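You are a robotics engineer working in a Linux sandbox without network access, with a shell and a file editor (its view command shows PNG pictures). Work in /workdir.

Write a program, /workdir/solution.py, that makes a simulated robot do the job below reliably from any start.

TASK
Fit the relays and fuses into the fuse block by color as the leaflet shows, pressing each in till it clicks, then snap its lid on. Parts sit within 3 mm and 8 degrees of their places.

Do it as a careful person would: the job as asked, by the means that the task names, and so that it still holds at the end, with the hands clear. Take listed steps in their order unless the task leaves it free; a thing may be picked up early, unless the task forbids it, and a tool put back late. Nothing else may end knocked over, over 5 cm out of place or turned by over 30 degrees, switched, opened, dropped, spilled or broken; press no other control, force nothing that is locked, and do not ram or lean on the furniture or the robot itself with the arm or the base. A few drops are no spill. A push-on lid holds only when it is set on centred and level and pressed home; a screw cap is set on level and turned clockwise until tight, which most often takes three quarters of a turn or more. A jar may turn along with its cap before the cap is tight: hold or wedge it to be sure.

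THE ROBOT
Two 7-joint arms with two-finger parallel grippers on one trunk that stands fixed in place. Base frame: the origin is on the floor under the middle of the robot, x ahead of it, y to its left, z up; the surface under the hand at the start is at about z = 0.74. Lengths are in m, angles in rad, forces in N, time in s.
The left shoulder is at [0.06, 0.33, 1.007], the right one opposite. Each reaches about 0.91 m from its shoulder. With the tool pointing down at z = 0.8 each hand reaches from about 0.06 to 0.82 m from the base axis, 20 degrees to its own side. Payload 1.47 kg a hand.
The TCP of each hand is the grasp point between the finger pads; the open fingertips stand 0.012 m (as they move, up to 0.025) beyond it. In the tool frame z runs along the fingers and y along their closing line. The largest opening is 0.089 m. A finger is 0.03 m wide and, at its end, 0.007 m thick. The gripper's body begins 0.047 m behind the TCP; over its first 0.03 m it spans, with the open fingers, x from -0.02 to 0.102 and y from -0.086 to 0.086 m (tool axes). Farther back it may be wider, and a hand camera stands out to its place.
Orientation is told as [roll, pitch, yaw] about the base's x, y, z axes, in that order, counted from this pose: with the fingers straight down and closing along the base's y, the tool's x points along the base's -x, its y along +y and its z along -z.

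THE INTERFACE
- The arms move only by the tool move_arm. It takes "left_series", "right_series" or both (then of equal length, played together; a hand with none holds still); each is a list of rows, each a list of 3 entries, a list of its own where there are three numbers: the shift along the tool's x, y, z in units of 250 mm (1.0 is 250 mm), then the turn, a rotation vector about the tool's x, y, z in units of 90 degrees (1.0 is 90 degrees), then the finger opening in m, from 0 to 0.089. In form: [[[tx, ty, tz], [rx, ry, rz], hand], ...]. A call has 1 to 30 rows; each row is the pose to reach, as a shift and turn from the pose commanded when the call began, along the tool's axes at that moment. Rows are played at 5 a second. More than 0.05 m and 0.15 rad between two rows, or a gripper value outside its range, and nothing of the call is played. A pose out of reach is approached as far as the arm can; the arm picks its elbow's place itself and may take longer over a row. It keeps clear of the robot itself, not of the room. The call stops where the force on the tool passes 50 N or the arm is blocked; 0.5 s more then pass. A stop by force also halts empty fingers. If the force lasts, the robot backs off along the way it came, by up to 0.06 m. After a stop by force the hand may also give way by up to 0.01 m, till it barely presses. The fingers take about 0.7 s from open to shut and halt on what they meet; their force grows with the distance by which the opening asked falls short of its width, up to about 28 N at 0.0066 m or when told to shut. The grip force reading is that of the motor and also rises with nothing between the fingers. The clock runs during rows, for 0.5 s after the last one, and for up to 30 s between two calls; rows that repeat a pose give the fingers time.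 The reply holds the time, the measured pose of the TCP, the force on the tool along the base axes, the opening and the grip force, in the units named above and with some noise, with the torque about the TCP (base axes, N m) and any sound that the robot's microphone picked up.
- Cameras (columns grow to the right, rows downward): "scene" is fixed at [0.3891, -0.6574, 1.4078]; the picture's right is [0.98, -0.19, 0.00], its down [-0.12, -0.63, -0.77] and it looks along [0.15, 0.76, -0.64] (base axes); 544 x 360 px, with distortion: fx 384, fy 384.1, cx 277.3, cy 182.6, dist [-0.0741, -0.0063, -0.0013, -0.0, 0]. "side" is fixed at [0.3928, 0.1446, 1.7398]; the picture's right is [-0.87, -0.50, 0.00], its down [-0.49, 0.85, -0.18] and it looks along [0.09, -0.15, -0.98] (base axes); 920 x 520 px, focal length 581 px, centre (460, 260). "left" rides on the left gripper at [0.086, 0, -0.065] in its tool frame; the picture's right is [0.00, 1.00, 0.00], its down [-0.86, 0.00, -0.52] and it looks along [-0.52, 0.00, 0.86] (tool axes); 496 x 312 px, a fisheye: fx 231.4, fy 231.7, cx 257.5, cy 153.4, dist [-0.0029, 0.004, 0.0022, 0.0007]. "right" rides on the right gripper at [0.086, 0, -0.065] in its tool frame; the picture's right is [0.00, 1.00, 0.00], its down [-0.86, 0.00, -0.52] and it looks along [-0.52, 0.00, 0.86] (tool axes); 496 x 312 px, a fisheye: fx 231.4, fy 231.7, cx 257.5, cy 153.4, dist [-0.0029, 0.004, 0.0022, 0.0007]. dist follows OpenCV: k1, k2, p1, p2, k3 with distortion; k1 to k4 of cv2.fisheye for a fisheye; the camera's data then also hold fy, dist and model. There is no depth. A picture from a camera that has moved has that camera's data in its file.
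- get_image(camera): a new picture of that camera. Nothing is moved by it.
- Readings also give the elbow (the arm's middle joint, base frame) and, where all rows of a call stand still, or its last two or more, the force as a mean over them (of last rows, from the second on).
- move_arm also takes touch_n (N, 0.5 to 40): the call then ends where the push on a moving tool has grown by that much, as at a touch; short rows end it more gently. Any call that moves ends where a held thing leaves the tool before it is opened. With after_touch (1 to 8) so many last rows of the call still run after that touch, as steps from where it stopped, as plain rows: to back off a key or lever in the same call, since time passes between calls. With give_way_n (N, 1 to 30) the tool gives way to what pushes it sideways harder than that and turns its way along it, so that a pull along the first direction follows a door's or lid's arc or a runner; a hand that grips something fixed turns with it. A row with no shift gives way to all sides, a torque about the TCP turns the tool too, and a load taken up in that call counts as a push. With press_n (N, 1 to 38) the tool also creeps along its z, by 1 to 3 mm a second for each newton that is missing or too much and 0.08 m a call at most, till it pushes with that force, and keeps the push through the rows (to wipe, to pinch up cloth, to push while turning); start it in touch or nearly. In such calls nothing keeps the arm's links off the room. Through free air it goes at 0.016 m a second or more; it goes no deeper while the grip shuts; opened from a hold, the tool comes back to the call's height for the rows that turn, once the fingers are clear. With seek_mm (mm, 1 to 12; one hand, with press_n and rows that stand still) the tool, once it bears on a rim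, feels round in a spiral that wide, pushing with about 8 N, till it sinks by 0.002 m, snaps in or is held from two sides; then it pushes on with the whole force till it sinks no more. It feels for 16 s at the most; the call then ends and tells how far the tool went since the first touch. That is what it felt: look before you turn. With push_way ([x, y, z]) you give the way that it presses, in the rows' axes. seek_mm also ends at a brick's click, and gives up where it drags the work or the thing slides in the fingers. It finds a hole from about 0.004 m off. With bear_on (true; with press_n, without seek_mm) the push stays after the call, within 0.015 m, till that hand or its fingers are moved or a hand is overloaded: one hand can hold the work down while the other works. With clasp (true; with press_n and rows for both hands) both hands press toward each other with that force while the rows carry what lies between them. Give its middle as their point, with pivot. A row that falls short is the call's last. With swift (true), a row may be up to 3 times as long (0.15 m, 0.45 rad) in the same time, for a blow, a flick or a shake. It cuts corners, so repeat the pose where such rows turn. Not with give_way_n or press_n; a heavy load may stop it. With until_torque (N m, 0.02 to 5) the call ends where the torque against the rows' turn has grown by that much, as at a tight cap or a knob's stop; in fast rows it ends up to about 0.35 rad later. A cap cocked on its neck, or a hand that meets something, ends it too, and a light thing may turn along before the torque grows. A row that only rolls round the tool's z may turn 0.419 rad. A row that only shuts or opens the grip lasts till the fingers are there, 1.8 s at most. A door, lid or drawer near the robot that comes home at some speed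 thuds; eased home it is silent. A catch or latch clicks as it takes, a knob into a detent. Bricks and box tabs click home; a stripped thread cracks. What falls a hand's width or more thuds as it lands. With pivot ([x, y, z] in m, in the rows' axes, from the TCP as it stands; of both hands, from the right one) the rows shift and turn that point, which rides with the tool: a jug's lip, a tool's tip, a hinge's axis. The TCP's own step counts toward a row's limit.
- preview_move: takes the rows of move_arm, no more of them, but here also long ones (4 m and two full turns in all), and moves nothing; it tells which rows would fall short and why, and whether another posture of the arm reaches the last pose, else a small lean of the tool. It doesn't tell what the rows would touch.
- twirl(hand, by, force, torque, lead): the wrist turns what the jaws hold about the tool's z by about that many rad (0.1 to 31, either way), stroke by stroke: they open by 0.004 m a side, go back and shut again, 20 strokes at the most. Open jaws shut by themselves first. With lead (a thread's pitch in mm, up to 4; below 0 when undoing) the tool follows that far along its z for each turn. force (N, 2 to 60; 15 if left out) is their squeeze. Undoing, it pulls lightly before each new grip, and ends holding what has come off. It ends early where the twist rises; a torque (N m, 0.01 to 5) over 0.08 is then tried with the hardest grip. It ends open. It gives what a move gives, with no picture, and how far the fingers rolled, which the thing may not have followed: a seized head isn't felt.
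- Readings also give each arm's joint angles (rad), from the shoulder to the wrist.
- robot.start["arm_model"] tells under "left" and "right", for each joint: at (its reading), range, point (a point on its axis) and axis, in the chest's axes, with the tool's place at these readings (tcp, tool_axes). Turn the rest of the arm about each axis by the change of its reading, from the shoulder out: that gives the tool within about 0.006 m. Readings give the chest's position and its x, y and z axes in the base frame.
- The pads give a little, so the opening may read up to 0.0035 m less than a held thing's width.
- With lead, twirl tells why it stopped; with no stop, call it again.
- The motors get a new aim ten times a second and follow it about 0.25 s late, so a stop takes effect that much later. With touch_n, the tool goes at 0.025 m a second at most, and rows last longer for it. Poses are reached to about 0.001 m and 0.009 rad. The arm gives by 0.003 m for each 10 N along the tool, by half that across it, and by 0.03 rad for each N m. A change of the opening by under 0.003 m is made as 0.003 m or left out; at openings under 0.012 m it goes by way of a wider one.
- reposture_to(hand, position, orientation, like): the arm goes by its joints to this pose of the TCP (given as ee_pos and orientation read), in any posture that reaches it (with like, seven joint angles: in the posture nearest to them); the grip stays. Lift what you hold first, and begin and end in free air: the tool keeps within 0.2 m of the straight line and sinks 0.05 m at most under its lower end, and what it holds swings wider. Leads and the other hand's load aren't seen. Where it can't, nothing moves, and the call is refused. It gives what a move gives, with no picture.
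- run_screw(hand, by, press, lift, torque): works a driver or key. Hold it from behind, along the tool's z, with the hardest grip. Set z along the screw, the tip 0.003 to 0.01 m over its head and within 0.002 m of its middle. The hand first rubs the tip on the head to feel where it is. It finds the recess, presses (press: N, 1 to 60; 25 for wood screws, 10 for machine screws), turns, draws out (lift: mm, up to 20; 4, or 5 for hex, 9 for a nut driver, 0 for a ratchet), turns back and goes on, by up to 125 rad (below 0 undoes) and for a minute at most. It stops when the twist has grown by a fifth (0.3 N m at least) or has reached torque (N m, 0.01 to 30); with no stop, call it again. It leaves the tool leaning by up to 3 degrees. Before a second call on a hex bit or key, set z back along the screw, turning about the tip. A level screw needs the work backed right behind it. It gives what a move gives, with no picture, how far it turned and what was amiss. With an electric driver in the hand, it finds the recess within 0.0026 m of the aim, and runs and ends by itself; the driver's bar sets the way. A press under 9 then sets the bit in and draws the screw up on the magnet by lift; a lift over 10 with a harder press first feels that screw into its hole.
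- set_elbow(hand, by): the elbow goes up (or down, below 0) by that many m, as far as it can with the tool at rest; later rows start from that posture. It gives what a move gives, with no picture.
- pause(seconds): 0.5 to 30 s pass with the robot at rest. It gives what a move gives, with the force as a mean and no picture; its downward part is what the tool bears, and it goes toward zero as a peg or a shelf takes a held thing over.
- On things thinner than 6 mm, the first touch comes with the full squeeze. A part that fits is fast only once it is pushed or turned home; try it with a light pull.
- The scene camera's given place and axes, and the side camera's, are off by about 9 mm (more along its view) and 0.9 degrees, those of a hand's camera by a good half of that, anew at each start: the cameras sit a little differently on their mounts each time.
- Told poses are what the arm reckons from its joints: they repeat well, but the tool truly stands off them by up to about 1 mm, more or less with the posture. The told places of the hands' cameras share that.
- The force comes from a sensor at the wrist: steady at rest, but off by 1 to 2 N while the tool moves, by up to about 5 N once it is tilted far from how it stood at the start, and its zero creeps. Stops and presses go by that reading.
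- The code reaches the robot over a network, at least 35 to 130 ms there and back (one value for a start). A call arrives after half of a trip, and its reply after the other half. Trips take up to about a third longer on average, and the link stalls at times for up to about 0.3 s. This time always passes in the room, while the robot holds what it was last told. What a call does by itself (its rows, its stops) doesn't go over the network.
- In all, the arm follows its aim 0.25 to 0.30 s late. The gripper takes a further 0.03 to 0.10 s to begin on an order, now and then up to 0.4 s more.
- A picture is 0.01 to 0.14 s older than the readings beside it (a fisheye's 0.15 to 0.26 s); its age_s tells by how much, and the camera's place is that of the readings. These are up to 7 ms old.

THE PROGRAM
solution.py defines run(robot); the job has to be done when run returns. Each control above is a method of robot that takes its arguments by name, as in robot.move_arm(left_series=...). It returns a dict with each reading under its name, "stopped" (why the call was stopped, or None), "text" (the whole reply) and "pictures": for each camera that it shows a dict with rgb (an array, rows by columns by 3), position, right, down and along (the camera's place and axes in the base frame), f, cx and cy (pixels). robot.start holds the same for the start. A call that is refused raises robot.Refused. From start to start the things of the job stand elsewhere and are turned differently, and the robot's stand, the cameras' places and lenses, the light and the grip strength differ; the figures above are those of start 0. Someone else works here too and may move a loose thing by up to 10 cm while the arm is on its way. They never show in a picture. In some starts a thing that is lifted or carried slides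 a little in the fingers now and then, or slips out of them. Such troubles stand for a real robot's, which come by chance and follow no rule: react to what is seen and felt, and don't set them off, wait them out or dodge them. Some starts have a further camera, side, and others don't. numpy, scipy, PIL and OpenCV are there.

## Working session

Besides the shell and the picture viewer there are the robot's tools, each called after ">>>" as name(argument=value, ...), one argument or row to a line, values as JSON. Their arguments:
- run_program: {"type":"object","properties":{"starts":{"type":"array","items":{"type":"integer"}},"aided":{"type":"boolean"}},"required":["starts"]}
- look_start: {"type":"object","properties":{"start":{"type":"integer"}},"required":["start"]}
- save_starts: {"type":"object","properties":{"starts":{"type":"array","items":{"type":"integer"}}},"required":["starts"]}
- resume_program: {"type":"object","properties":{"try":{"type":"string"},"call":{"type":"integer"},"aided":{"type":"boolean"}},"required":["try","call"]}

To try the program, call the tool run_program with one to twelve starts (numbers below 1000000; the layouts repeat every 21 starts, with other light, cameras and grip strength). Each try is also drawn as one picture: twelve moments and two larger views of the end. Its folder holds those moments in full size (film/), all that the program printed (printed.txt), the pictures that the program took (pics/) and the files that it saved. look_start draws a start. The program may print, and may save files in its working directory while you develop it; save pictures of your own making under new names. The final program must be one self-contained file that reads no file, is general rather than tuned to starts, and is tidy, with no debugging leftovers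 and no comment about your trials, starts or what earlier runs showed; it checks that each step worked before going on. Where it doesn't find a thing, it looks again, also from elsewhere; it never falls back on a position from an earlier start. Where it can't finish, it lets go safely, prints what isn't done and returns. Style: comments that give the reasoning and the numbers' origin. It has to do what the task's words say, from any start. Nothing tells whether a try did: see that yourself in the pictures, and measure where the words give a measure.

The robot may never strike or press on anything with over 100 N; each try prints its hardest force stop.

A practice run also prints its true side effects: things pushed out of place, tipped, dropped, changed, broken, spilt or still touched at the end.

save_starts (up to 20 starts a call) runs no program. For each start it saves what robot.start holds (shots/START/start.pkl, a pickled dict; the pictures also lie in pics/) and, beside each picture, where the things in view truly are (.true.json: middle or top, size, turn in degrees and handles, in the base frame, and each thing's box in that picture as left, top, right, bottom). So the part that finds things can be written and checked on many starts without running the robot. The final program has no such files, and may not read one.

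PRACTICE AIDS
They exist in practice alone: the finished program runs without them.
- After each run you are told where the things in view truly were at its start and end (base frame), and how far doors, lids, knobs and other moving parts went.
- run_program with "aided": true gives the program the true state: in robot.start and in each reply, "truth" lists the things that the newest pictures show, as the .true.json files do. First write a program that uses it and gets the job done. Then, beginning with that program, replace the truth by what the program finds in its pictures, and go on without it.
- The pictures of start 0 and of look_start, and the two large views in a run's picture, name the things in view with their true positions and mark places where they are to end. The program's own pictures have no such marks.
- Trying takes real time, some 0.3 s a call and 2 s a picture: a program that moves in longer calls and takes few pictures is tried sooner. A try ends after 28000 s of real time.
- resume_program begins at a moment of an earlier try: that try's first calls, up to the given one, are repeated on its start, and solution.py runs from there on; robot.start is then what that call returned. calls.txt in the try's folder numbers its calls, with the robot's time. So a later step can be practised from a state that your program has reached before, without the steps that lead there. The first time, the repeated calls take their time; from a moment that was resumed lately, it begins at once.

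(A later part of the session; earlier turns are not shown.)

>>> run_program(
  starts=[1000,1001,1002,1003,1004,1005,1006,1007],
  aided=true,
)

```text
start 1000: the program ran to its end; ended at 400 s after 245 calls; force stops 0; side effects: none; picture: runs/049_start1000/film.png
truly, at the start (base frame, m): red fuse middle [0.683, 0.235, 0.762], turned 0.0 degrees; yellow fuse middle [0.563, 0.235, 0.762], turned 0.0 degrees; blue fuse middle [0.744, 0.302, 0.744], turned 177.0 degrees; green fuse middle [0.47, 0.059, 0.744], turned 127.0 degrees; brown fuse middle [0.433, 0.137, 0.744], turned 106.0 degrees; orange fuse middle [0.648, 0.184, 0.744], turned -138.0 degrees; white fuse middle [0.688, 0.183, 0.744], turned 174.0 degrees; black relay middle [0.74, -0.265, 0.754], turned -74.0 degrees; grey relay middle [0.607, -0.269, 0.754], turned 0.0 degrees; black relay middle [0.509, -0.052, 0.754], turned -105.0 degrees; purple relay middle [0.796, -0.203, 0.748], turned 80.0 degrees; teal relay middle [0.649, -0.115, 0.748], turned -179.0 degrees; fuse block lid middle [0.75, 0.03, 0.767], turned -90.0 degrees; decoy wing middle [0.516, 0.6, 0.759], turned -180.0 degrees; main gear middle [0.553, -0.465, 0.744], turned -90.0 degrees; spacer sleeve middle [0.553, -0.39, 0.751], turned -90.0 degrees
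truly, at the end (base frame, m): red fuse middle [0.683, 0.235, 0.762], turned 0.0 degrees; yellow fuse middle [0.563, 0.235, 0.762], turned 0.0 degrees; blue fuse middle [0.744, 0.302, 0.744], turned 177.0 degrees; green fuse middle [0.47, 0.059, 0.744], turned 127.0 degrees; brown fuse middle [0.433, 0.137, 0.744], turned 106.0 degrees; orange fuse middle [0.648, 0.184, 0.744], turned -138.0 degrees; white fuse middle [0.688, 0.183, 0.744], turned 174.0 degrees; black relay middle [0.59, 0.181, 0.754], turned -105.0 degrees; grey relay middle [0.615, 0.066, 0.777], turned -90.0 degrees; black relay middle [0.509, -0.052, 0.754], turned -105.0 degrees; purple relay middle [0.796, -0.203, 0.748], turned 80.0 degrees; teal relay middle [0.649, -0.115, 0.748], turned -179.0 degrees; fuse block lid middle [0.75, 0.03, 0.767], turned -90.0 degrees; decoy wing middle [0.516, 0.6, 0.759], turned -180.0 degrees; spacer sleeve middle [0.553, -0.39, 0.751], turned -90.0 degrees; carbon drag washer middle [0.63, -0.393, 0.761], turned -90.0 degrees
 245 RESULT False {'name': 'black relay', 'centre': [0.509, -0.052, 0.754], 'size': [0.028, 0.028, 0.037], 'ya

start 1001: the program ran to its end; ended at 460 s after 286 calls; force stops 0; side effects: none; picture: runs/049_start1001/film.png
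truly, at the start (base frame, m): red fuse middle [0.724, 0.354, 0.744], turned 93.0 degrees; yellow fuse middle [0.481, 0.223, 0.744], turned -88.0 degrees; blue fuse middle [0.79, 0.322, 0.744], turned -66.0 degrees; green fuse middle [0.589, 0.222, 0.749], turned 112.0 degrees; brown fuse middle [0.42, 0.282, 0.744], turned 54.0 degrees; orange fuse middle [0.582, 0.344, 0.744], turned -112.0 degrees; white fuse middle [0.729, 0.241, 0.744], turned 139.0 degrees; black relay middle [0.701, -0.125, 0.764], turned 0.0 degrees; grey relay middle [0.577, -0.079, 0.754], turned -120.0 degrees; black relay middle [0.459, -0.087, 0.754], turned 172.0 degrees; purple relay middle [0.758, -0.08, 0.748], turned 124.0 degrees; teal relay middle [0.65, -0.057, 0.748], turned 55.0 degrees; fuse block lid middle [0.747, 0.083, 0.767], turned -88.0 degrees; spacer sleeve middle [0.553, -0.34, 0.751], turned -90.0 degrees; carbon drag washer middle [0.63, -0.343, 0.761], turned -90.0 degrees
truly, at the end (base frame, m): red fuse middle [0.724, 0.354, 0.744], turned 93.0 degrees; yellow fuse middle [0.481, 0.223, 0.744], turned -88.0 degrees; blue fuse middle [0.79, 0.322, 0.744], turned -66.0 degrees; green fuse middle [0.589, 0.222, 0.749], turned 112.0 degrees; brown fuse middle [0.42, 0.282, 0.744], turned 54.0 degrees; orange fuse middle [0.582, 0.344, 0.744], turned -112.0 degrees; white fuse middle [0.729, 0.241, 0.744], turned 139.0 degrees; black relay middle [0.614, 0.074, 0.786], turned -19.0 degrees; grey relay middle [0.615, 0.116, 0.777], turned -90.0 degrees; black relay middle [0.615, 0.162, 0.777], turned -90.0 degrees; purple relay middle [0.758, -0.08, 0.748], turned 124.0 degrees; teal relay middle [0.65, -0.057, 0.748], turned 55.0 degrees; fuse block lid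 middle [0.747, 0.083, 0.767], turned -88.0 degrees; main gear middle [0.553, -0.415, 0.744], turned -90.0 degrees; spacer sleeve middle [0.553, -0.34, 0.751], turned -90.0 degrees; fuse block leaflet middle [0.925, 0.085, 0.873], turned -90.0 degrees
 286 RESULT True {'name': 'black relay', 'centre': [0.614, 0.074, 0.786], 'size': [0.028, 0.028, 0.037], 'yaw'

start 1002: the program ran to its end; ended at 437 s after 274 calls; force stops 0; side effects: none; picture: runs/049_start1002/film.png
truly, at the start (base frame, m): red fuse middle [0.749, 0.027, 0.744], turned 96.0 degrees; yellow fuse middle [0.502, 0.041, 0.744], turned -67.0 degrees; blue fuse middle [0.801, 0.107, 0.744], turned -130.0 degrees; green fuse middle [0.603, 0.085, 0.762], turned 0.0 degrees; brown fuse middle [0.461, -0.151, 0.744], turned 151.0 degrees; orange fuse middle [0.678, 0.023, 0.744], turned -41.0 degrees; white fuse middle [0.73, 0.148, 0.744], turned 143.0 degrees; black relay middle [0.62, -0.463, 0.754], turned 141.0 degrees; grey relay middle [0.49, -0.247, 0.754], turned 97.0 degrees; black relay middle [0.414, -0.364, 0.754], turned -138.0 degrees; purple relay middle [0.745, -0.426, 0.748], turned -64.0 degrees; teal relay middle [0.595, -0.408, 0.748], turned -174.0 degrees; fuse block lid middle [0.761, -0.149, 0.767], turned 89.0 degrees; spacer sleeve middle [0.553, -0.54, 0.751], turned -90.0 degrees; carbon drag washer middle [0.63, -0.543, 0.761], turned -90.0 degrees; decoy wing middle [0.516, 0.45, 0.759], turned -180.0 degrees
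truly, at the end (base frame, m): red fuse middle [0.781, 0.013, 0.744], turned 78.0 degrees; yellow fuse middle [0.502, 0.041, 0.744], turned -67.0 degrees; blue fuse middle [0.801, 0.107, 0.744], turned -130.0 degrees; green fuse middle [0.603, 0.085, 0.762], turned 0.0 degrees; brown fuse middle [0.461, -0.151, 0.744], turned 151.0 degrees; orange fuse middle [0.671, 0.022, 0.744], turned -52.0 degrees; white fuse middle [0.73, 0.148, 0.744], turned 143.0 degrees; black relay middle [0.62, -0.463, 0.754], turned 141.0 degrees; grey relay middle [0.615, -0.084, 0.777], turned -90.0 degrees; black relay middle [0.718, 0.013, 0.754], turned 158.0 degrees; purple relay middle [0.745, -0.426, 0.748], turned -64.0 degrees; teal relay middle [0.595, -0.408, 0.748], turned -174.0 degrees; fuse block lid middle [0.761, -0.149, 0.767], turned 89.0 degrees; spacer sleeve middle [0.553, -0.54, 0.751], turned -90.0 degrees; fuse block leaflet middle [0.94, -0.107, 0.873], turned -91.0 degrees; main gear middle [0.553, -0.615, 0.744], turned -90.0 degrees
 166 TROUBLE black the fingers got no proper hold 
 274 RESULT False {'name': 'black relay', 'centre': [0.718, 0.013, 0.754], 'size': [0.028, 0.028, 0.037], 'yaw

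start 1003: the program ran to its end; ended at 401 s after 253 calls; force stops 0; side effects: none; picture: runs/049_start1003/film.png
truly, at the start (base frame, m): red fuse middle [0.685, 0.357, 0.744], turned 145.0 degrees; yellow fuse middle [0.591, 0.377, 0.744], turned -66.0 degrees; blue fuse middle [0.737, 0.34, 0.744], turned -166.0 degrees; green fuse middle [0.549, 0.338, 0.744], turned -124.0 degrees; brown fuse middle [0.471, 0.275, 0.744], turned 73.0 degrees; orange fuse middle [0.63, 0.377, 0.744], turned -177.0 degrees; white fuse middle [0.832, 0.354, 0.744], turned -143.0 degrees; black relay middle [0.701, -0.125, 0.764], turned 0.0 degrees; grey relay middle [0.473, 0.028, 0.754], turned -69.0 degrees; black relay middle [0.447, -0.047, 0.754], turned 28.0 degrees; purple relay middle [0.759, -0.068, 0.748], turned -68.0 degrees; teal relay middle [0.645, -0.069, 0.748], turned 62.0 degrees; fuse block lid middle [0.716, 0.089, 0.767], turned -88.0 degrees; spacer sleeve middle [0.553, -0.34, 0.751], turned -90.0 degrees; decoy wing middle [0.516, 0.65, 0.759], turned 180.0 degrees; carbon drag washer middle [0.63, -0.343, 0.761], turned -90.0 degrees
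truly, at the end (base frame, m): red fuse middle [0.685, 0.357, 0.744], turned 145.0 degrees; yellow fuse middle [0.591, 0.377, 0.744], turned -66.0 degrees; blue fuse middle [0.737, 0.34, 0.744], turned -166.0 degrees; green fuse middle [0.549, 0.338, 0.744], turned -124.0 degrees; brown fuse middle [0.471, 0.275, 0.744], turned 73.0 degrees; orange fuse middle [0.63, 0.377, 0.744], turned -177.0 degrees; white fuse middle [0.832, 0.354, 0.744], turned -143.0 degrees; black relay middle [0.701, -0.125, 0.764], turned 0.0 degrees; grey relay middle [0.615, 0.116, 0.777], turned 90.0 degrees; black relay middle [0.624, 0.164, 0.787], turned 27.0 degrees; purple relay middle [0.759, -0.068, 0.748], turned -68.0 degrees; teal relay middle [0.645, -0.069, 0.748], turned 62.0 degrees; fuse block lid middle [0.717, 0.089, 0.767], turned -89.0 degrees; main gear middle [0.553, -0.415, 0.744], turned -90.0 degrees; spacer sleeve middle [0.553, -0.34, 0.751], turned -90.0 degrees; steel drag washer middle [0.63, -0.407, 0.761], turned -90.0 degrees
 253 RESULT False {'name': 'black relay', 'centre': [0.624, 0.164, 0.787], 'size': [0.028, 0.028, 0.037], 'yaw

start 1004: the program ran to its end; ended at 495 s after 324 calls; force stops 0; side effects: none; picture: runs/049_start1004/film.png
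truly, at the start (base frame, m): red fuse middle [0.672, 0.135, 0.744], turned -62.0 degrees; yellow fuse middle [0.529, 0.117, 0.749], turned 101.0 degrees; blue fuse middle [0.713, 0.185, 0.762], turned 0.0 degrees; green fuse middle [0.553, 0.185, 0.762], turned 0.0 degrees; brown fuse middle [0.372, 0.08, 0.744], turned 11.0 degrees; orange fuse middle [0.608, 0.134, 0.744], turned -51.0 degrees; white fuse middle [0.773, 0.228, 0.744], turned 63.0 degrees; black relay middle [0.626, -0.171, 0.754], turned -153.0 degrees; grey relay middle [0.633, -0.287, 0.754], turned 179.0 degrees; black relay middle [0.375, -0.063, 0.754], turned 76.0 degrees; purple relay middle [0.718, -0.17, 0.748], turned 163.0 degrees; teal relay middle [0.561, -0.29, 0.748], turned -65.0 degrees; fuse block lid middle [0.694, -0.013, 0.767], turned -85.0 degrees; decoy wing middle [0.466, 0.55, 0.759], turned -180.0 degrees; spacer sleeve middle [0.503, -0.44, 0.751], turned -90.0 degrees
truly, at the end (base frame, m): red fuse middle [0.672, 0.135, 0.744], turned -62.0 degrees; yellow fuse middle [0.529, 0.117, 0.749], turned 101.0 degrees; blue fuse middle [0.713, 0.185, 0.762], turned 0.0 degrees; green fuse middle [0.553, 0.185, 0.762], turned 0.0 degrees; brown fuse middle [0.372, 0.08, 0.744], turned 11.0 degrees; orange fuse middle [0.608, 0.134, 0.744], turned -51.0 degrees; white fuse middle [0.773, 0.228, 0.744], turned 63.0 degrees; black relay middle [0.625, -0.053, 0.754], turned -82.0 degrees; grey relay middle [0.565, 0.016, 0.777], turned -90.0 degrees; black relay middle [0.565, 0.062, 0.777], turned -90.0 degrees; purple relay middle [0.718, -0.17, 0.748], turned 163.0 degrees; teal relay middle [0.561, -0.29, 0.748], turned -65.0 degrees; fuse block lid middle [0.699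, -0.013, 0.767], turned -84.0 degrees; decoy wing middle [0.466, 0.55, 0.759], turned -180.0 degrees; fuse block leaflet middle [0.89, -0.032, 0.873], turned -90.0 degrees; decoy battery middle [0.713, 0.471, 0.757], turned 0.0 degrees
 324 RESULT True {'name': 'black relay', 'centre': [0.625, -0.053, 0.754], 'size': [0.028, 0.028, 0.037], 'yaw

start 1005: the program ran to its end; ended at 383 s after 236 calls; force stops 0; side effects: none; picture: runs/049_start1005/film.png
truly, at the start (base frame, m): red fuse middle [0.632, 0.244, 0.744], turned -86.0 degrees; yellow fuse middle [0.555, 0.217, 0.748], turned 27.0 degrees; blue fuse middle [0.681, 0.353, 0.744], turned -28.0 degrees; green fuse middle [0.572, 0.353, 0.744], turned 7.0 degrees; brown fuse middle [0.427, 0.211, 0.744], turned 33.0 degrees; orange fuse middle [0.593, 0.285, 0.762], turned 0.0 degrees; white fuse middle [0.739, 0.346, 0.744], turned -93.0 degrees; black relay middle [0.599, -0.075, 0.754], turned 45.0 degrees; grey relay middle [0.535, -0.125, 0.764], turned 0.0 degrees; black relay middle [0.396, -0.065, 0.754], turned -54.0 degrees; purple relay middle [0.716, -0.206, 0.748], turned 67.0 degrees; teal relay middle [0.593, -0.125, 0.764], turned 0.0 degrees; fuse block lid middle [0.684, 0.086, 0.767], turned -86.0 degrees
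truly, at the end (base frame, m): red fuse middle [0.632, 0.244, 0.744], turned -86.0 degrees; yellow fuse middle [0.555, 0.217, 0.748], turned 27.0 degrees; blue fuse middle [0.681, 0.353, 0.744], turned -28.0 degrees; green fuse middle [0.572, 0.353, 0.744], turned 7.0 degrees; brown fuse middle [0.427, 0.211, 0.744], turned 33.0 degrees; orange fuse middle [0.593, 0.285, 0.762], turned 0.0 degrees; white fuse middle [0.739, 0.346, 0.744], turned -93.0 degrees; black relay middle [0.599, -0.075, 0.754], turned 45.0 degrees; grey relay middle [0.565, 0.116, 0.777], turned -90.0 degrees; black relay middle [0.544, 0.161, 0.789], turned -92.0 degrees; purple relay middle [0.716, -0.206, 0.748], turned 67.0 degrees; teal relay middle [0.593, -0.125, 0.764], turned 0.0 degrees; fuse block lid middle [0.684, 0.086, 0.767], turned -86.0 degrees; main gear middle [0.503, -0.415, 0.744], turned -90.0 degrees; spacer sleeve middle [0.503, -0.34, 0.751], turned -90.0 degrees; steel drag washer middle [0.58, -0.407, 0.761], turned -90.0 degrees
 236 RESULT False {'name': 'black relay', 'centre': [0.544, 0.161, 0.789], 'size': [0.028, 0.028, 0.037], 'yaw

start 1006: the program ran to its end; ended at 403 s after 253 calls; force stops 0; side effects: none; picture: runs/049_start1006/film.png
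truly, at the start (base frame, m): red fuse middle [0.664, 0.056, 0.744], turned -179.0 degrees; yellow fuse middle [0.525, 0.303, 0.744], turned 5.0 degrees; blue fuse middle [0.663, 0.287, 0.744], turned 41.0 degrees; green fuse middle [0.634, 0.184, 0.744], turned 111.0 degrees; brown fuse middle [0.42, 0.131, 0.744], turned -48.0 degrees; orange fuse middle [0.643, 0.235, 0.762], turned 0.0 degrees; white fuse middle [0.753, 0.181, 0.744], turned 50.0 degrees; black relay middle [0.613, -0.231, 0.754], turned 154.0 degrees; grey relay middle [0.479, -0.03, 0.754], turned 56.0 degrees; black relay middle [0.415, -0.107, 0.754], turned 127.0 degrees; purple relay middle [0.77, -0.133, 0.748], turned -46.0 degrees; teal relay middle [0.657, -0.103, 0.748], turned 1.0 degrees; fuse block lid middle [0.754, 0.027, 0.767], turned -89.0 degrees; spacer sleeve middle [0.553, -0.39, 0.751], turned -90.0 degrees; decoy wing middle [0.516, 0.6, 0.759], turned -180.0 degrees; carbon drag washer middle [0.63, -0.393, 0.761], turned -90.0 degrees
truly, at the end (base frame, m): red fuse middle [0.664, 0.056, 0.744], turned -179.0 degrees; yellow fuse middle [0.525, 0.303, 0.744], turned 5.0 degrees; blue fuse middle [0.663, 0.287, 0.744], turned 41.0 degrees; green fuse middle [0.634, 0.184, 0.744], turned 111.0 degrees; brown fuse middle [0.42, 0.131, 0.744], turned -48.0 degrees; orange fuse middle [0.643, 0.235, 0.762], turned 0.0 degrees; white fuse middle [0.753, 0.181, 0.744], turned 50.0 degrees; black relay middle [0.613, -0.231, 0.754], turned 154.0 degrees; grey relay middle [0.615, 0.066, 0.777], turned -90.0 degrees; black relay middle [0.52, 0.174, 0.754], turned 65.0 degrees; purple relay middle [0.77, -0.133, 0.748], turned -46.0 degrees; teal relay middle [0.657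, -0.103, 0.748], turned 1.0 degrees; fuse block lid middle [0.754, 0.027, 0.767], turned -89.0 degrees; main gear middle [0.553, -0.465, 0.744], turned -90.0 degrees; spacer sleeve middle [0.553, -0.39, 0.751], turned -90.0 degrees; steel drag washer middle [0.63, -0.457, 0.761], turned -90.0 degrees
 253 RESULT False {'name': 'black relay', 'centre': [0.52, 0.174, 0.754], 'size': [0.028, 0.028, 0.037], 'yaw'

start 1007: the program ran to its end; ended at 451 s after 282 calls; force stops 0; side effects: none; picture: runs/049_start1007/film.png
truly, at the start (base frame, m): red fuse middle [0.668, 0.245, 0.744], turned 97.0 degrees; yellow fuse middle [0.523, 0.119, 0.748], turned 90.0 degrees; blue fuse middle [0.652, 0.107, 0.744], turned 40.0 degrees; green fuse middle [0.551, 0.142, 0.744], turned 154.0 degrees; brown fuse middle [0.349, 0.053, 0.744], turned 153.0 degrees; orange fuse middle [0.565, 0.235, 0.744], turned -14.0 degrees; white fuse middle [0.722, 0.113, 0.744], turned -39.0 degrees; black relay middle [0.622, -0.353, 0.754], turned 176.0 degrees; grey relay middle [0.535, -0.225, 0.764], turned 0.0 degrees; black relay middle [0.565, -0.283, 0.754], turned 0.0 degrees; purple relay middle [0.704, -0.343, 0.748], turned -164.0 degrees; teal relay middle [0.6, -0.164, 0.748], turned 23.0 degrees; fuse block lid middle [0.706, -0.057, 0.767], turned -86.0 degrees; decoy wing middle [0.466, 0.55, 0.759], turned -180.0 degrees; spacer sleeve middle [0.503, -0.44, 0.751], turned -90.0 degrees; decoy battery middle [0.713, 0.471, 0.757], turned 0.0 degrees
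truly, at the end (base frame, m): red fuse middle [0.668, 0.245, 0.744], turned 97.0 degrees; yellow fuse middle [0.523, 0.119, 0.748], turned 90.0 degrees; blue fuse middle [0.652, 0.107, 0.744], turned 40.0 degrees; green fuse middle [0.551, 0.142, 0.744], turned 154.0 degrees; brown fuse middle [0.349, 0.053, 0.744], turned 153.0 degrees; orange fuse middle [0.565, 0.235, 0.744], turned -14.0 degrees; white fuse middle [0.722, 0.113, 0.744], turned -39.0 degrees; black relay middle [0.544, -0.11, 0.793], turned 149.0 degrees; grey relay middle [0.565, 0.016, 0.777], turned -90.0 degrees; black relay middle [0.565, 0.062, 0.777], turned -90.0 degrees; purple relay middle [0.704, -0.343, 0.748], turned -164.0 degrees; teal relay middle [0.6, -0.164, 0.748], turned 23.0 degrees; fuse block lid middle [0.706, -0.057, 0.767], turned -86.0 degrees; decoy wing middle [0.466, 0.55, 0.759], turned -180.0 degrees; fuse block leaflet middle [0.885, -0.02, 0.873], turned -90.0 degrees; decoy battery middle [0.713, 0.471, 0.757], turned 0.0 degrees
 282 RESULT True {'name': 'black relay', 'centre': [0.544, -0.11, 0.793], 'size': [0.028, 0.028, 0.037], 'yaw'
```

```bash
cd /workdir && ls src dev && wc -l src/*.py && diff -r /tmp/src_048 src | head -150; cat /tmp/exp.py
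```

```text
dev:
ba.py
base.py
build.sh
calls.py
cam.py
collect.py
colours.pkl
contact.py
data.py
ed.py
exp.py
final.sh
final_035.py
final_039.py
final_042.py
final_044.py
final_048.py
frompics.py
he0.pkl
hooks.py
lib.py
logwrap.py
meas.py
meas2.py
meas3.py
montage.py
pics.py
prelid.py
replay.py
resume.py
t1.py
t_alley.py
t_calib.py
t_calib2.py
t_cast.py
t_close.py
t_cover.py
t_drops.py
t_map.py
t_margins.py
t_omit.py
t_search.py
t_slide.py
t_tumble.py
v_measure.py

src:
a_geometry.py
b_things.py
c_arms.py
d_cameras.py
e_block.py
f_fitting.py
g_search.py
h_scene.py
i_grasps.py
j_handling.py
k_job.py
   140 src/a_geometry.py
    86 src/b_things.py
   222 src/c_arms.py
    85 src/d_cameras.py
   147 src/e_block.py
   222 src/f_fitting.py
   442 src/g_search.py
   204 src/h_scene.py
   205 src/i_grasps.py
   333 src/j_handling.py
   281 src/k_job.py
  2367 total
diff -r /tmp/src_048/d_cameras.py src/d_cameras.py
57a58
>         self.earlier = None     # a Sight from the same place, to be compared with
diff -r /tmp/src_048/f_fitting.py src/f_fitting.py
78a79,91
>         if view.earlier is not None:
>             self.expected *= self.sameness(view.earlier)
> 
>     def sameness(self, earlier):
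>         """How much likelier an earlier sight makes each pixel: tenfold if it looks as it did, a tenth if it
>         has changed for no known reason. That shows a part even against a thing of its own colour."""
>         points = self.pose[:3, 3] + self.view.eye.rays @ self.pose[:3, :3].T * self.depth[..., None]
>         at = earlier.view.project(points)
>         alike = (self.depth > 0) & (np.abs(lookup(earlier.depth, at) - self.depth) < 8 * MM)
>         now, then = (np.log(blurred(sight.view.rgb, 1.0).mean(-1) + 8) for sight in (self, earlier))
>         change = now - lookup(then, at)
>         change = blurred((change - np.median(change[alike])) ** 2, 1.0)
>         return np.where(alike, 0.1 + 10 * np.exp(-change / (2 * 0.08 ** 2)), 1)
diff -r /tmp/src_048/h_scene.py src/h_scene.py
14a15
>         self.first_views, self.first_known = {}, []     # of the empty block, and what stood around it then
126c127,128
<             views += self.calibrate(hand) + self.overlook(hand)
---
>             self.first_views[hand] = self.calibrate(hand)
>             views += self.first_views[hand] + self.overlook(hand)
131a134,146
>         self.first_known = self.table.known()
> 
>     def revisit(self, hand):
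>         """Views of the block from where it was first seen, each with what was seen then."""
>         self.park(OTHER[hand])
>         views = []
>         for first in self.first_views[hand]:
>             self.arms.opening[hand] = min(first.gap, OPEN)
>             if self.arms.route(hand, first.tool, self.obstacles()) is not None:
>                 self.go(hand, first.tool)
>                 views.append(self.picture(hand))
>                 views[-1].earlier = Sight(first, self.first_known)
>         return views
def run(robot):
    job = Job(robot); job.survey(); rng = np.random.default_rng(int(abs(robot.start["left_ee_pos"][0]) * 1e6)); out = []
    job.persist("grey", lambda: job.fit(SOCKETS[0]), 4)
    second = rng.random() < 0.5
    if second: job.persist("black", lambda: job.fit(SOCKETS[1]), 4)
    socket = SOCKETS[1 + second]
    def insert(hand, socket):
        job.park(OTHER[hand])
        T = moved(job.aim(hand, socket), 0.05 * EZ + rng.choice([0.1, 0.5, 1]) * rng.uniform([-0.05, -0.05, 0], [0.015, 0.01, 0]))
        job.carry(hand, T @ pose(R=turn(rng.normal() * 0.1 * EY)))
        job.arms.jaws(hand, 0.06); job.hold(hand, None); job.arms.rest(hand, 5); job.rise(hand)
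    job.insert = insert
    job.persist("black", lambda: job.fit(socket), 4)
    _note('dropped')(job)
    for h in HANDS:
        for v in job.revisit(h): out.append((h, v.told, v.rgb, v.gap, v.earlier.view.told, v.earlier.view.rgb, v.earlier.view.gap))
    _pickle.dump((out, job.first_known), open('revisit.pkl', 'wb'))
    tr = min([t for t in job._truth if 'black' in t['name'] and t['centre'][2] > 0.745 and np.linalg.norm(t['centre'] - (job.block @ seat(SOCKETS[1]))[:3, 3] - 0.007 * EZ) > 0.002 * second], key=lambda t: np.linalg.norm(t['centre'] - job.block[:3, 3]))
    _note('study')(job); job.study(np.array(tr['centre']))
    print('RESULT', second, tr)
```

```bash
cd /workdir && cat src/h_scene.py
```

```text
# ---------------------------------------------------------------- looking around

TABLE_Z = 0.74      # from the task; the block's measured height replaces it


class Scene:
    """The robot at its table, and the moves that serve to look at it."""

    def __init__(self, robot):
        self.robot, self.arms = robot, Arms(robot)
        self.eyes = {h: Eye(robot.start["pictures"][h], self.arms.tool(h)) for h in HANDS}
        self.block, self.table, self.blocks, self.rounds = None, None, {}, 0
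        self.first_views, self.first_known = {}, []     # of the empty block, and what stood around it then

    @property
    def height(self):
        return TABLE_Z if self.block is None else self.block[2, 3] - BLOCK_HEIGHT

    @property
    def ceiling(self):
        return self.height + HEADROOM if self.table is None else self.table.ceiling

    def obstacles(self):
        """Hands travel above all that lies on the table, so it doesn't matter if some of it is moved."""
        slab = placed(pose(self.ceiling * EZ), [box((0, 1500), (-1000, 1000), (-150, 0))])
        if self.table is not None and self.table.tall():
            return slab + self.table.tall()
        if self.block is None:
            return slab
        # Till the leaflet is found, the hands keep off all that is more than 0.24 m behind the block.
        behind = self.block @ pose([0.24, 0, -BLOCK_HEIGHT], LEAFLET_LEAN)
        return slab + placed(behind, [box((0, 100), (-800, 400), (0, 300))])

    def picture(self, hand):
        """Fisheye pictures are up to 0.26 s old, so the hand first stands still for a moment."""
        self.arms.rest(hand, 1)
        taken = self.robot.get_image(camera=hand)["pictures"][hand]
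        return View(self.eyes[hand], taken, self.arms.gap(hand))

    def go(self, hand, T):
        self.arms.go(hand, T, self.obstacles())

    def park(self, hand):
        self.arms.park(hand, self.obstacles())

    def aimed(self, hand, target, R, distance, ahead, aside=0.0):
        """The tool's pose with axes R that has the target so far from the camera, at the angles
        ahead (towards the fingers) and aside from the tool's axis."""
        ray = unit(np.array([-np.tan(ahead), np.tan(aside), 1.0]))
        return pose(target - R @ (self.eyes[hand].mount[:3, 3] + distance * ray), R)

    def outwards(self, hand, point):
        """The rotation axis that swings the fingers away from the shoulder, which adds reach."""
        return unit(np.cross(point - SHOULDER[hand], EZ))

    def tour(self, hand, stops):
        """A picture at each stop (target, yaw, lean, distance, ahead), leaning out where needed."""
        views = []
        for target, yaw, lean, distance, ahead in stops:
            for extra in np.arange(0, 0.7, 0.1):
                R = pointing(SIDE[hand] * yaw, lean + extra * self.outwards(hand, target))
                T = self.aimed(hand, target, R, distance, ahead)
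                if in_reach(hand, T) and self.arms.route(hand, T, grown(self.obstacles(), 0.01)) is not None:
                    self.go(hand, T)
                    views.append(self.picture(hand))
                    break
        return views

    def find_block(self):
        """Searches the first pictures, then views from elsewhere, till 8 of 12 sockets agree."""
        def pictures():
            for hand in HANDS:
                yield View(self.eyes[hand], self.robot.start["pictures"][hand], self.arms.gap(hand))
            for hand in HANDS:
                self.park(OTHER[hand])
                for x, y in ((0.55, 0.0), (0.55, 0.25), (0.4, 0.1), (0.7, 0.1), (0.55, 0.45)):
                    target = np.array([x, y * SIDE[hand], TABLE_Z])
                    yield from self.tour(hand, [(target, 0.3, np.zeros(3), 0.38, 0.4)])

        for view in pictures():
            block, count, misfit = fit_block([view], search_block(view, TABLE_Z + BLOCK_HEIGHT)[1], (6, 2))
            if count >= 8 and misfit < 1:
                self.block = block
                return
        raise Trouble("the fuse block is nowhere to be seen")

    def calibrate(self, hand):
        """The told mount may be off by a centimetre or more. Views of the block from all round tell
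        its error across the tool, leaning ones its error along it. Each arm keeps the block's place
        as it finds it, which takes up the millimetre by which the arm itself is off."""
        def spot(y):
            return apply(self.block, y * EY[None])[0]

        level, lean = np.zeros(3), 0.35
        stops = [(spot(0.05), 0.3, level, 0.19, 0.3), (spot(-0.04), 0.3, lean * EY, 0.19, 0.45),
                 (spot(0.02), 1.6, level, 0.19, 0.3), (spot(0), 2.4, -lean * SIDE[hand] * EX, 0.2, 0.4),
                 (spot(-0.06), 3.1, level, 0.18, 0.3), (spot(0.06), 3.1, level, 0.18, 0.3),
                 (spot(0), 3.1, -lean * EY, 0.19, 0.45), (spot(-0.02), 4.6, level, 0.19, 0.3)]
        views = self.tour(hand, stops)
        # 12 mm is under half the pitch of the fuses, so that no socket passes for the next one.
        block, count, misfit = fit_block(views, self.block, (12, 12, 8, 6, 3, 2), calibrate=True)
        debug("calibrate", hand, len(views), count, "%.2f" % misfit, (block[:3, 3] * 1e3).round(1))
        if count < 50 or misfit > 0.8:
            self.eyes[hand].error = np.zeros(6)
            raise Trouble(f"the {hand} camera could not be calibrated")
        self.block = self.blocks[hand] = block
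        self.eyes[hand].wood = bench_colour(views, block)
        return views

    def overlook(self, hand):
        """The hand's half of the table from outside and from inside, so that neither glare nor a
        tall thing hides a part in all pictures. Each new round takes other viewpoints."""
        twist, wider = ((0, 0), (0.7, 0.07), (-0.7, -0.05))[self.rounds % 3]
        stops = [(np.array([self.block[0, 3] + x, self.block[1, 3] + (y + wider) * SIDE[hand], self.height]),
                  yaw + twist, np.zeros(3), 0.27, 0.35)
                 for x, y, yaw in ((0.16, 0.22, 4.6), (-0.12, 0.22, 4.6), (-0.17, 0.02, 3.1),
                                   (-0.12, 0.22, 1.6), (0.16, 0.22, 1.6), (0.09, 0.03, 1.6))]
        return self.tour(hand, stops)

    def survey(self):
        self.find_block()
        views = []
        for hand in HANDS:
            self.park(OTHER[hand])
            self.first_views[hand] = self.calibrate(hand)
            views += self.first_views[hand] + self.overlook(hand)
        if apart(*self.blocks.values())[0] > 6 * MM:    # each arm is true to about 1 mm
            raise Trouble("the two cameras disagree about the block")
        self.block = moved(self.block, (self.blocks["left"] - self.blocks["right"])[:3, 3] / 2)
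        self.table = Table(self.block)
        self.table.map(views)
        self.first_known = self.table.known()

    def revisit(self, hand):
        """Views of the block from where it was first seen, each with what was seen then."""
        self.park(OTHER[hand])
        views = []
        for first in self.first_views[hand]:
            self.arms.opening[hand] = min(first.gap, OPEN)
            if self.arms.route(hand, first.tool, self.obstacles()) is not None:
                self.go(hand, first.tool)
                views.append(self.picture(hand))
                views[-1].earlier = Sight(first, self.first_known)
        return views

    def vantage(self, hand, target, earlier):
        """Goes to a near viewpoint on the target that differs from the earlier views."""
        now, options = self.arms.posture(hand), []
        for yaw, lean, distance, ahead, aside in itertools.product(
                np.arange(0, 2 * np.pi, np.pi / 8), (0, 0.2, 0.4), (0.155, 0.2), (0.25, 0.5), (-0.4, 0, 0.4)):
            R = pointing(yaw, lean * self.outwards(hand, target))
            options.append(self.aimed(hand, target, R, distance, ahead, aside))
        options = np.array(options)
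        options = options[in_reach(hand, options)]
        sight = (options @ self.eyes[hand].mount)[:, :3, 3] - target
        q = posture(hand, options)
        cost = (0.25 * np.abs(q[:, 6] - now[6]) + np.linalg.norm(q[:, 3:6], axis=1)
                + 10 * np.linalg.norm(sight, axis=1) + 2 * (1 - unit(sight)[:, 2]))
        for view in earlier:
            angle = np.arccos(np.clip(unit(sight) @ unit(view.pose[:3, 3] - target), -1, 1))
            cost += 4 * np.maximum(0.65 - angle, 0)
        blockers = [b for b, _ in self.table.supports()[1:]]
        for offset in 0.015 * np.array([EX, -EX, EY, -EY]):
            cost += 0.7 * (first_hit(target + offset, sight - offset, blockers)[0] < 1)
        for k in np.argsort(cost)[:80]:
            if self.arms.route(hand, options[k], grown(self.obstacles(), 0.008)) is not None:
                self.go(hand, options[k])
                return [self.picture(hand)]
        return []

    def nearer(self, point):
        """The hand that is nearer to a point, with the other one put out of its way."""
        hand = min(HANDS, key=lambda h: np.linalg.norm(SHOULDER[h] - point))
        self.park(OTHER[hand])
        return hand

    def study(self, point):
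        """Two near views of a point, from different sides."""
        hand, views = self.nearer(point), []
        for _ in range(2):
            views += self.vantage(hand, point, views)
        return views

    def search(self, done, point=None):
        """Looks for what has gone astray: round the point, over the whole table, and at last from
        near by at whatever bears some likeness to a missing part."""
        table = self.table
        if point is not None:
            target = np.r_[point[:2], self.height]
            stops = [(target, yaw, np.zeros(3), 0.24, 0.35) for yaw in (1.6, 3.1, 4.6)]
            table.update(self.tour(self.nearer(point), stops))
            if done():
                return
        views = []
        self.rounds += 1
        for hand in HANDS:
            self.park(OTHER[hand])
            views += self.overlook(hand)
        table.update(views)
        for hunch in [part for part in table.hunches if part.kind in table.missing()][:8]:
            if not done() and hunch.kind in table.missing():
                table.refit(hunch.kind, hunch.centre, self.study(hunch.centre))
```

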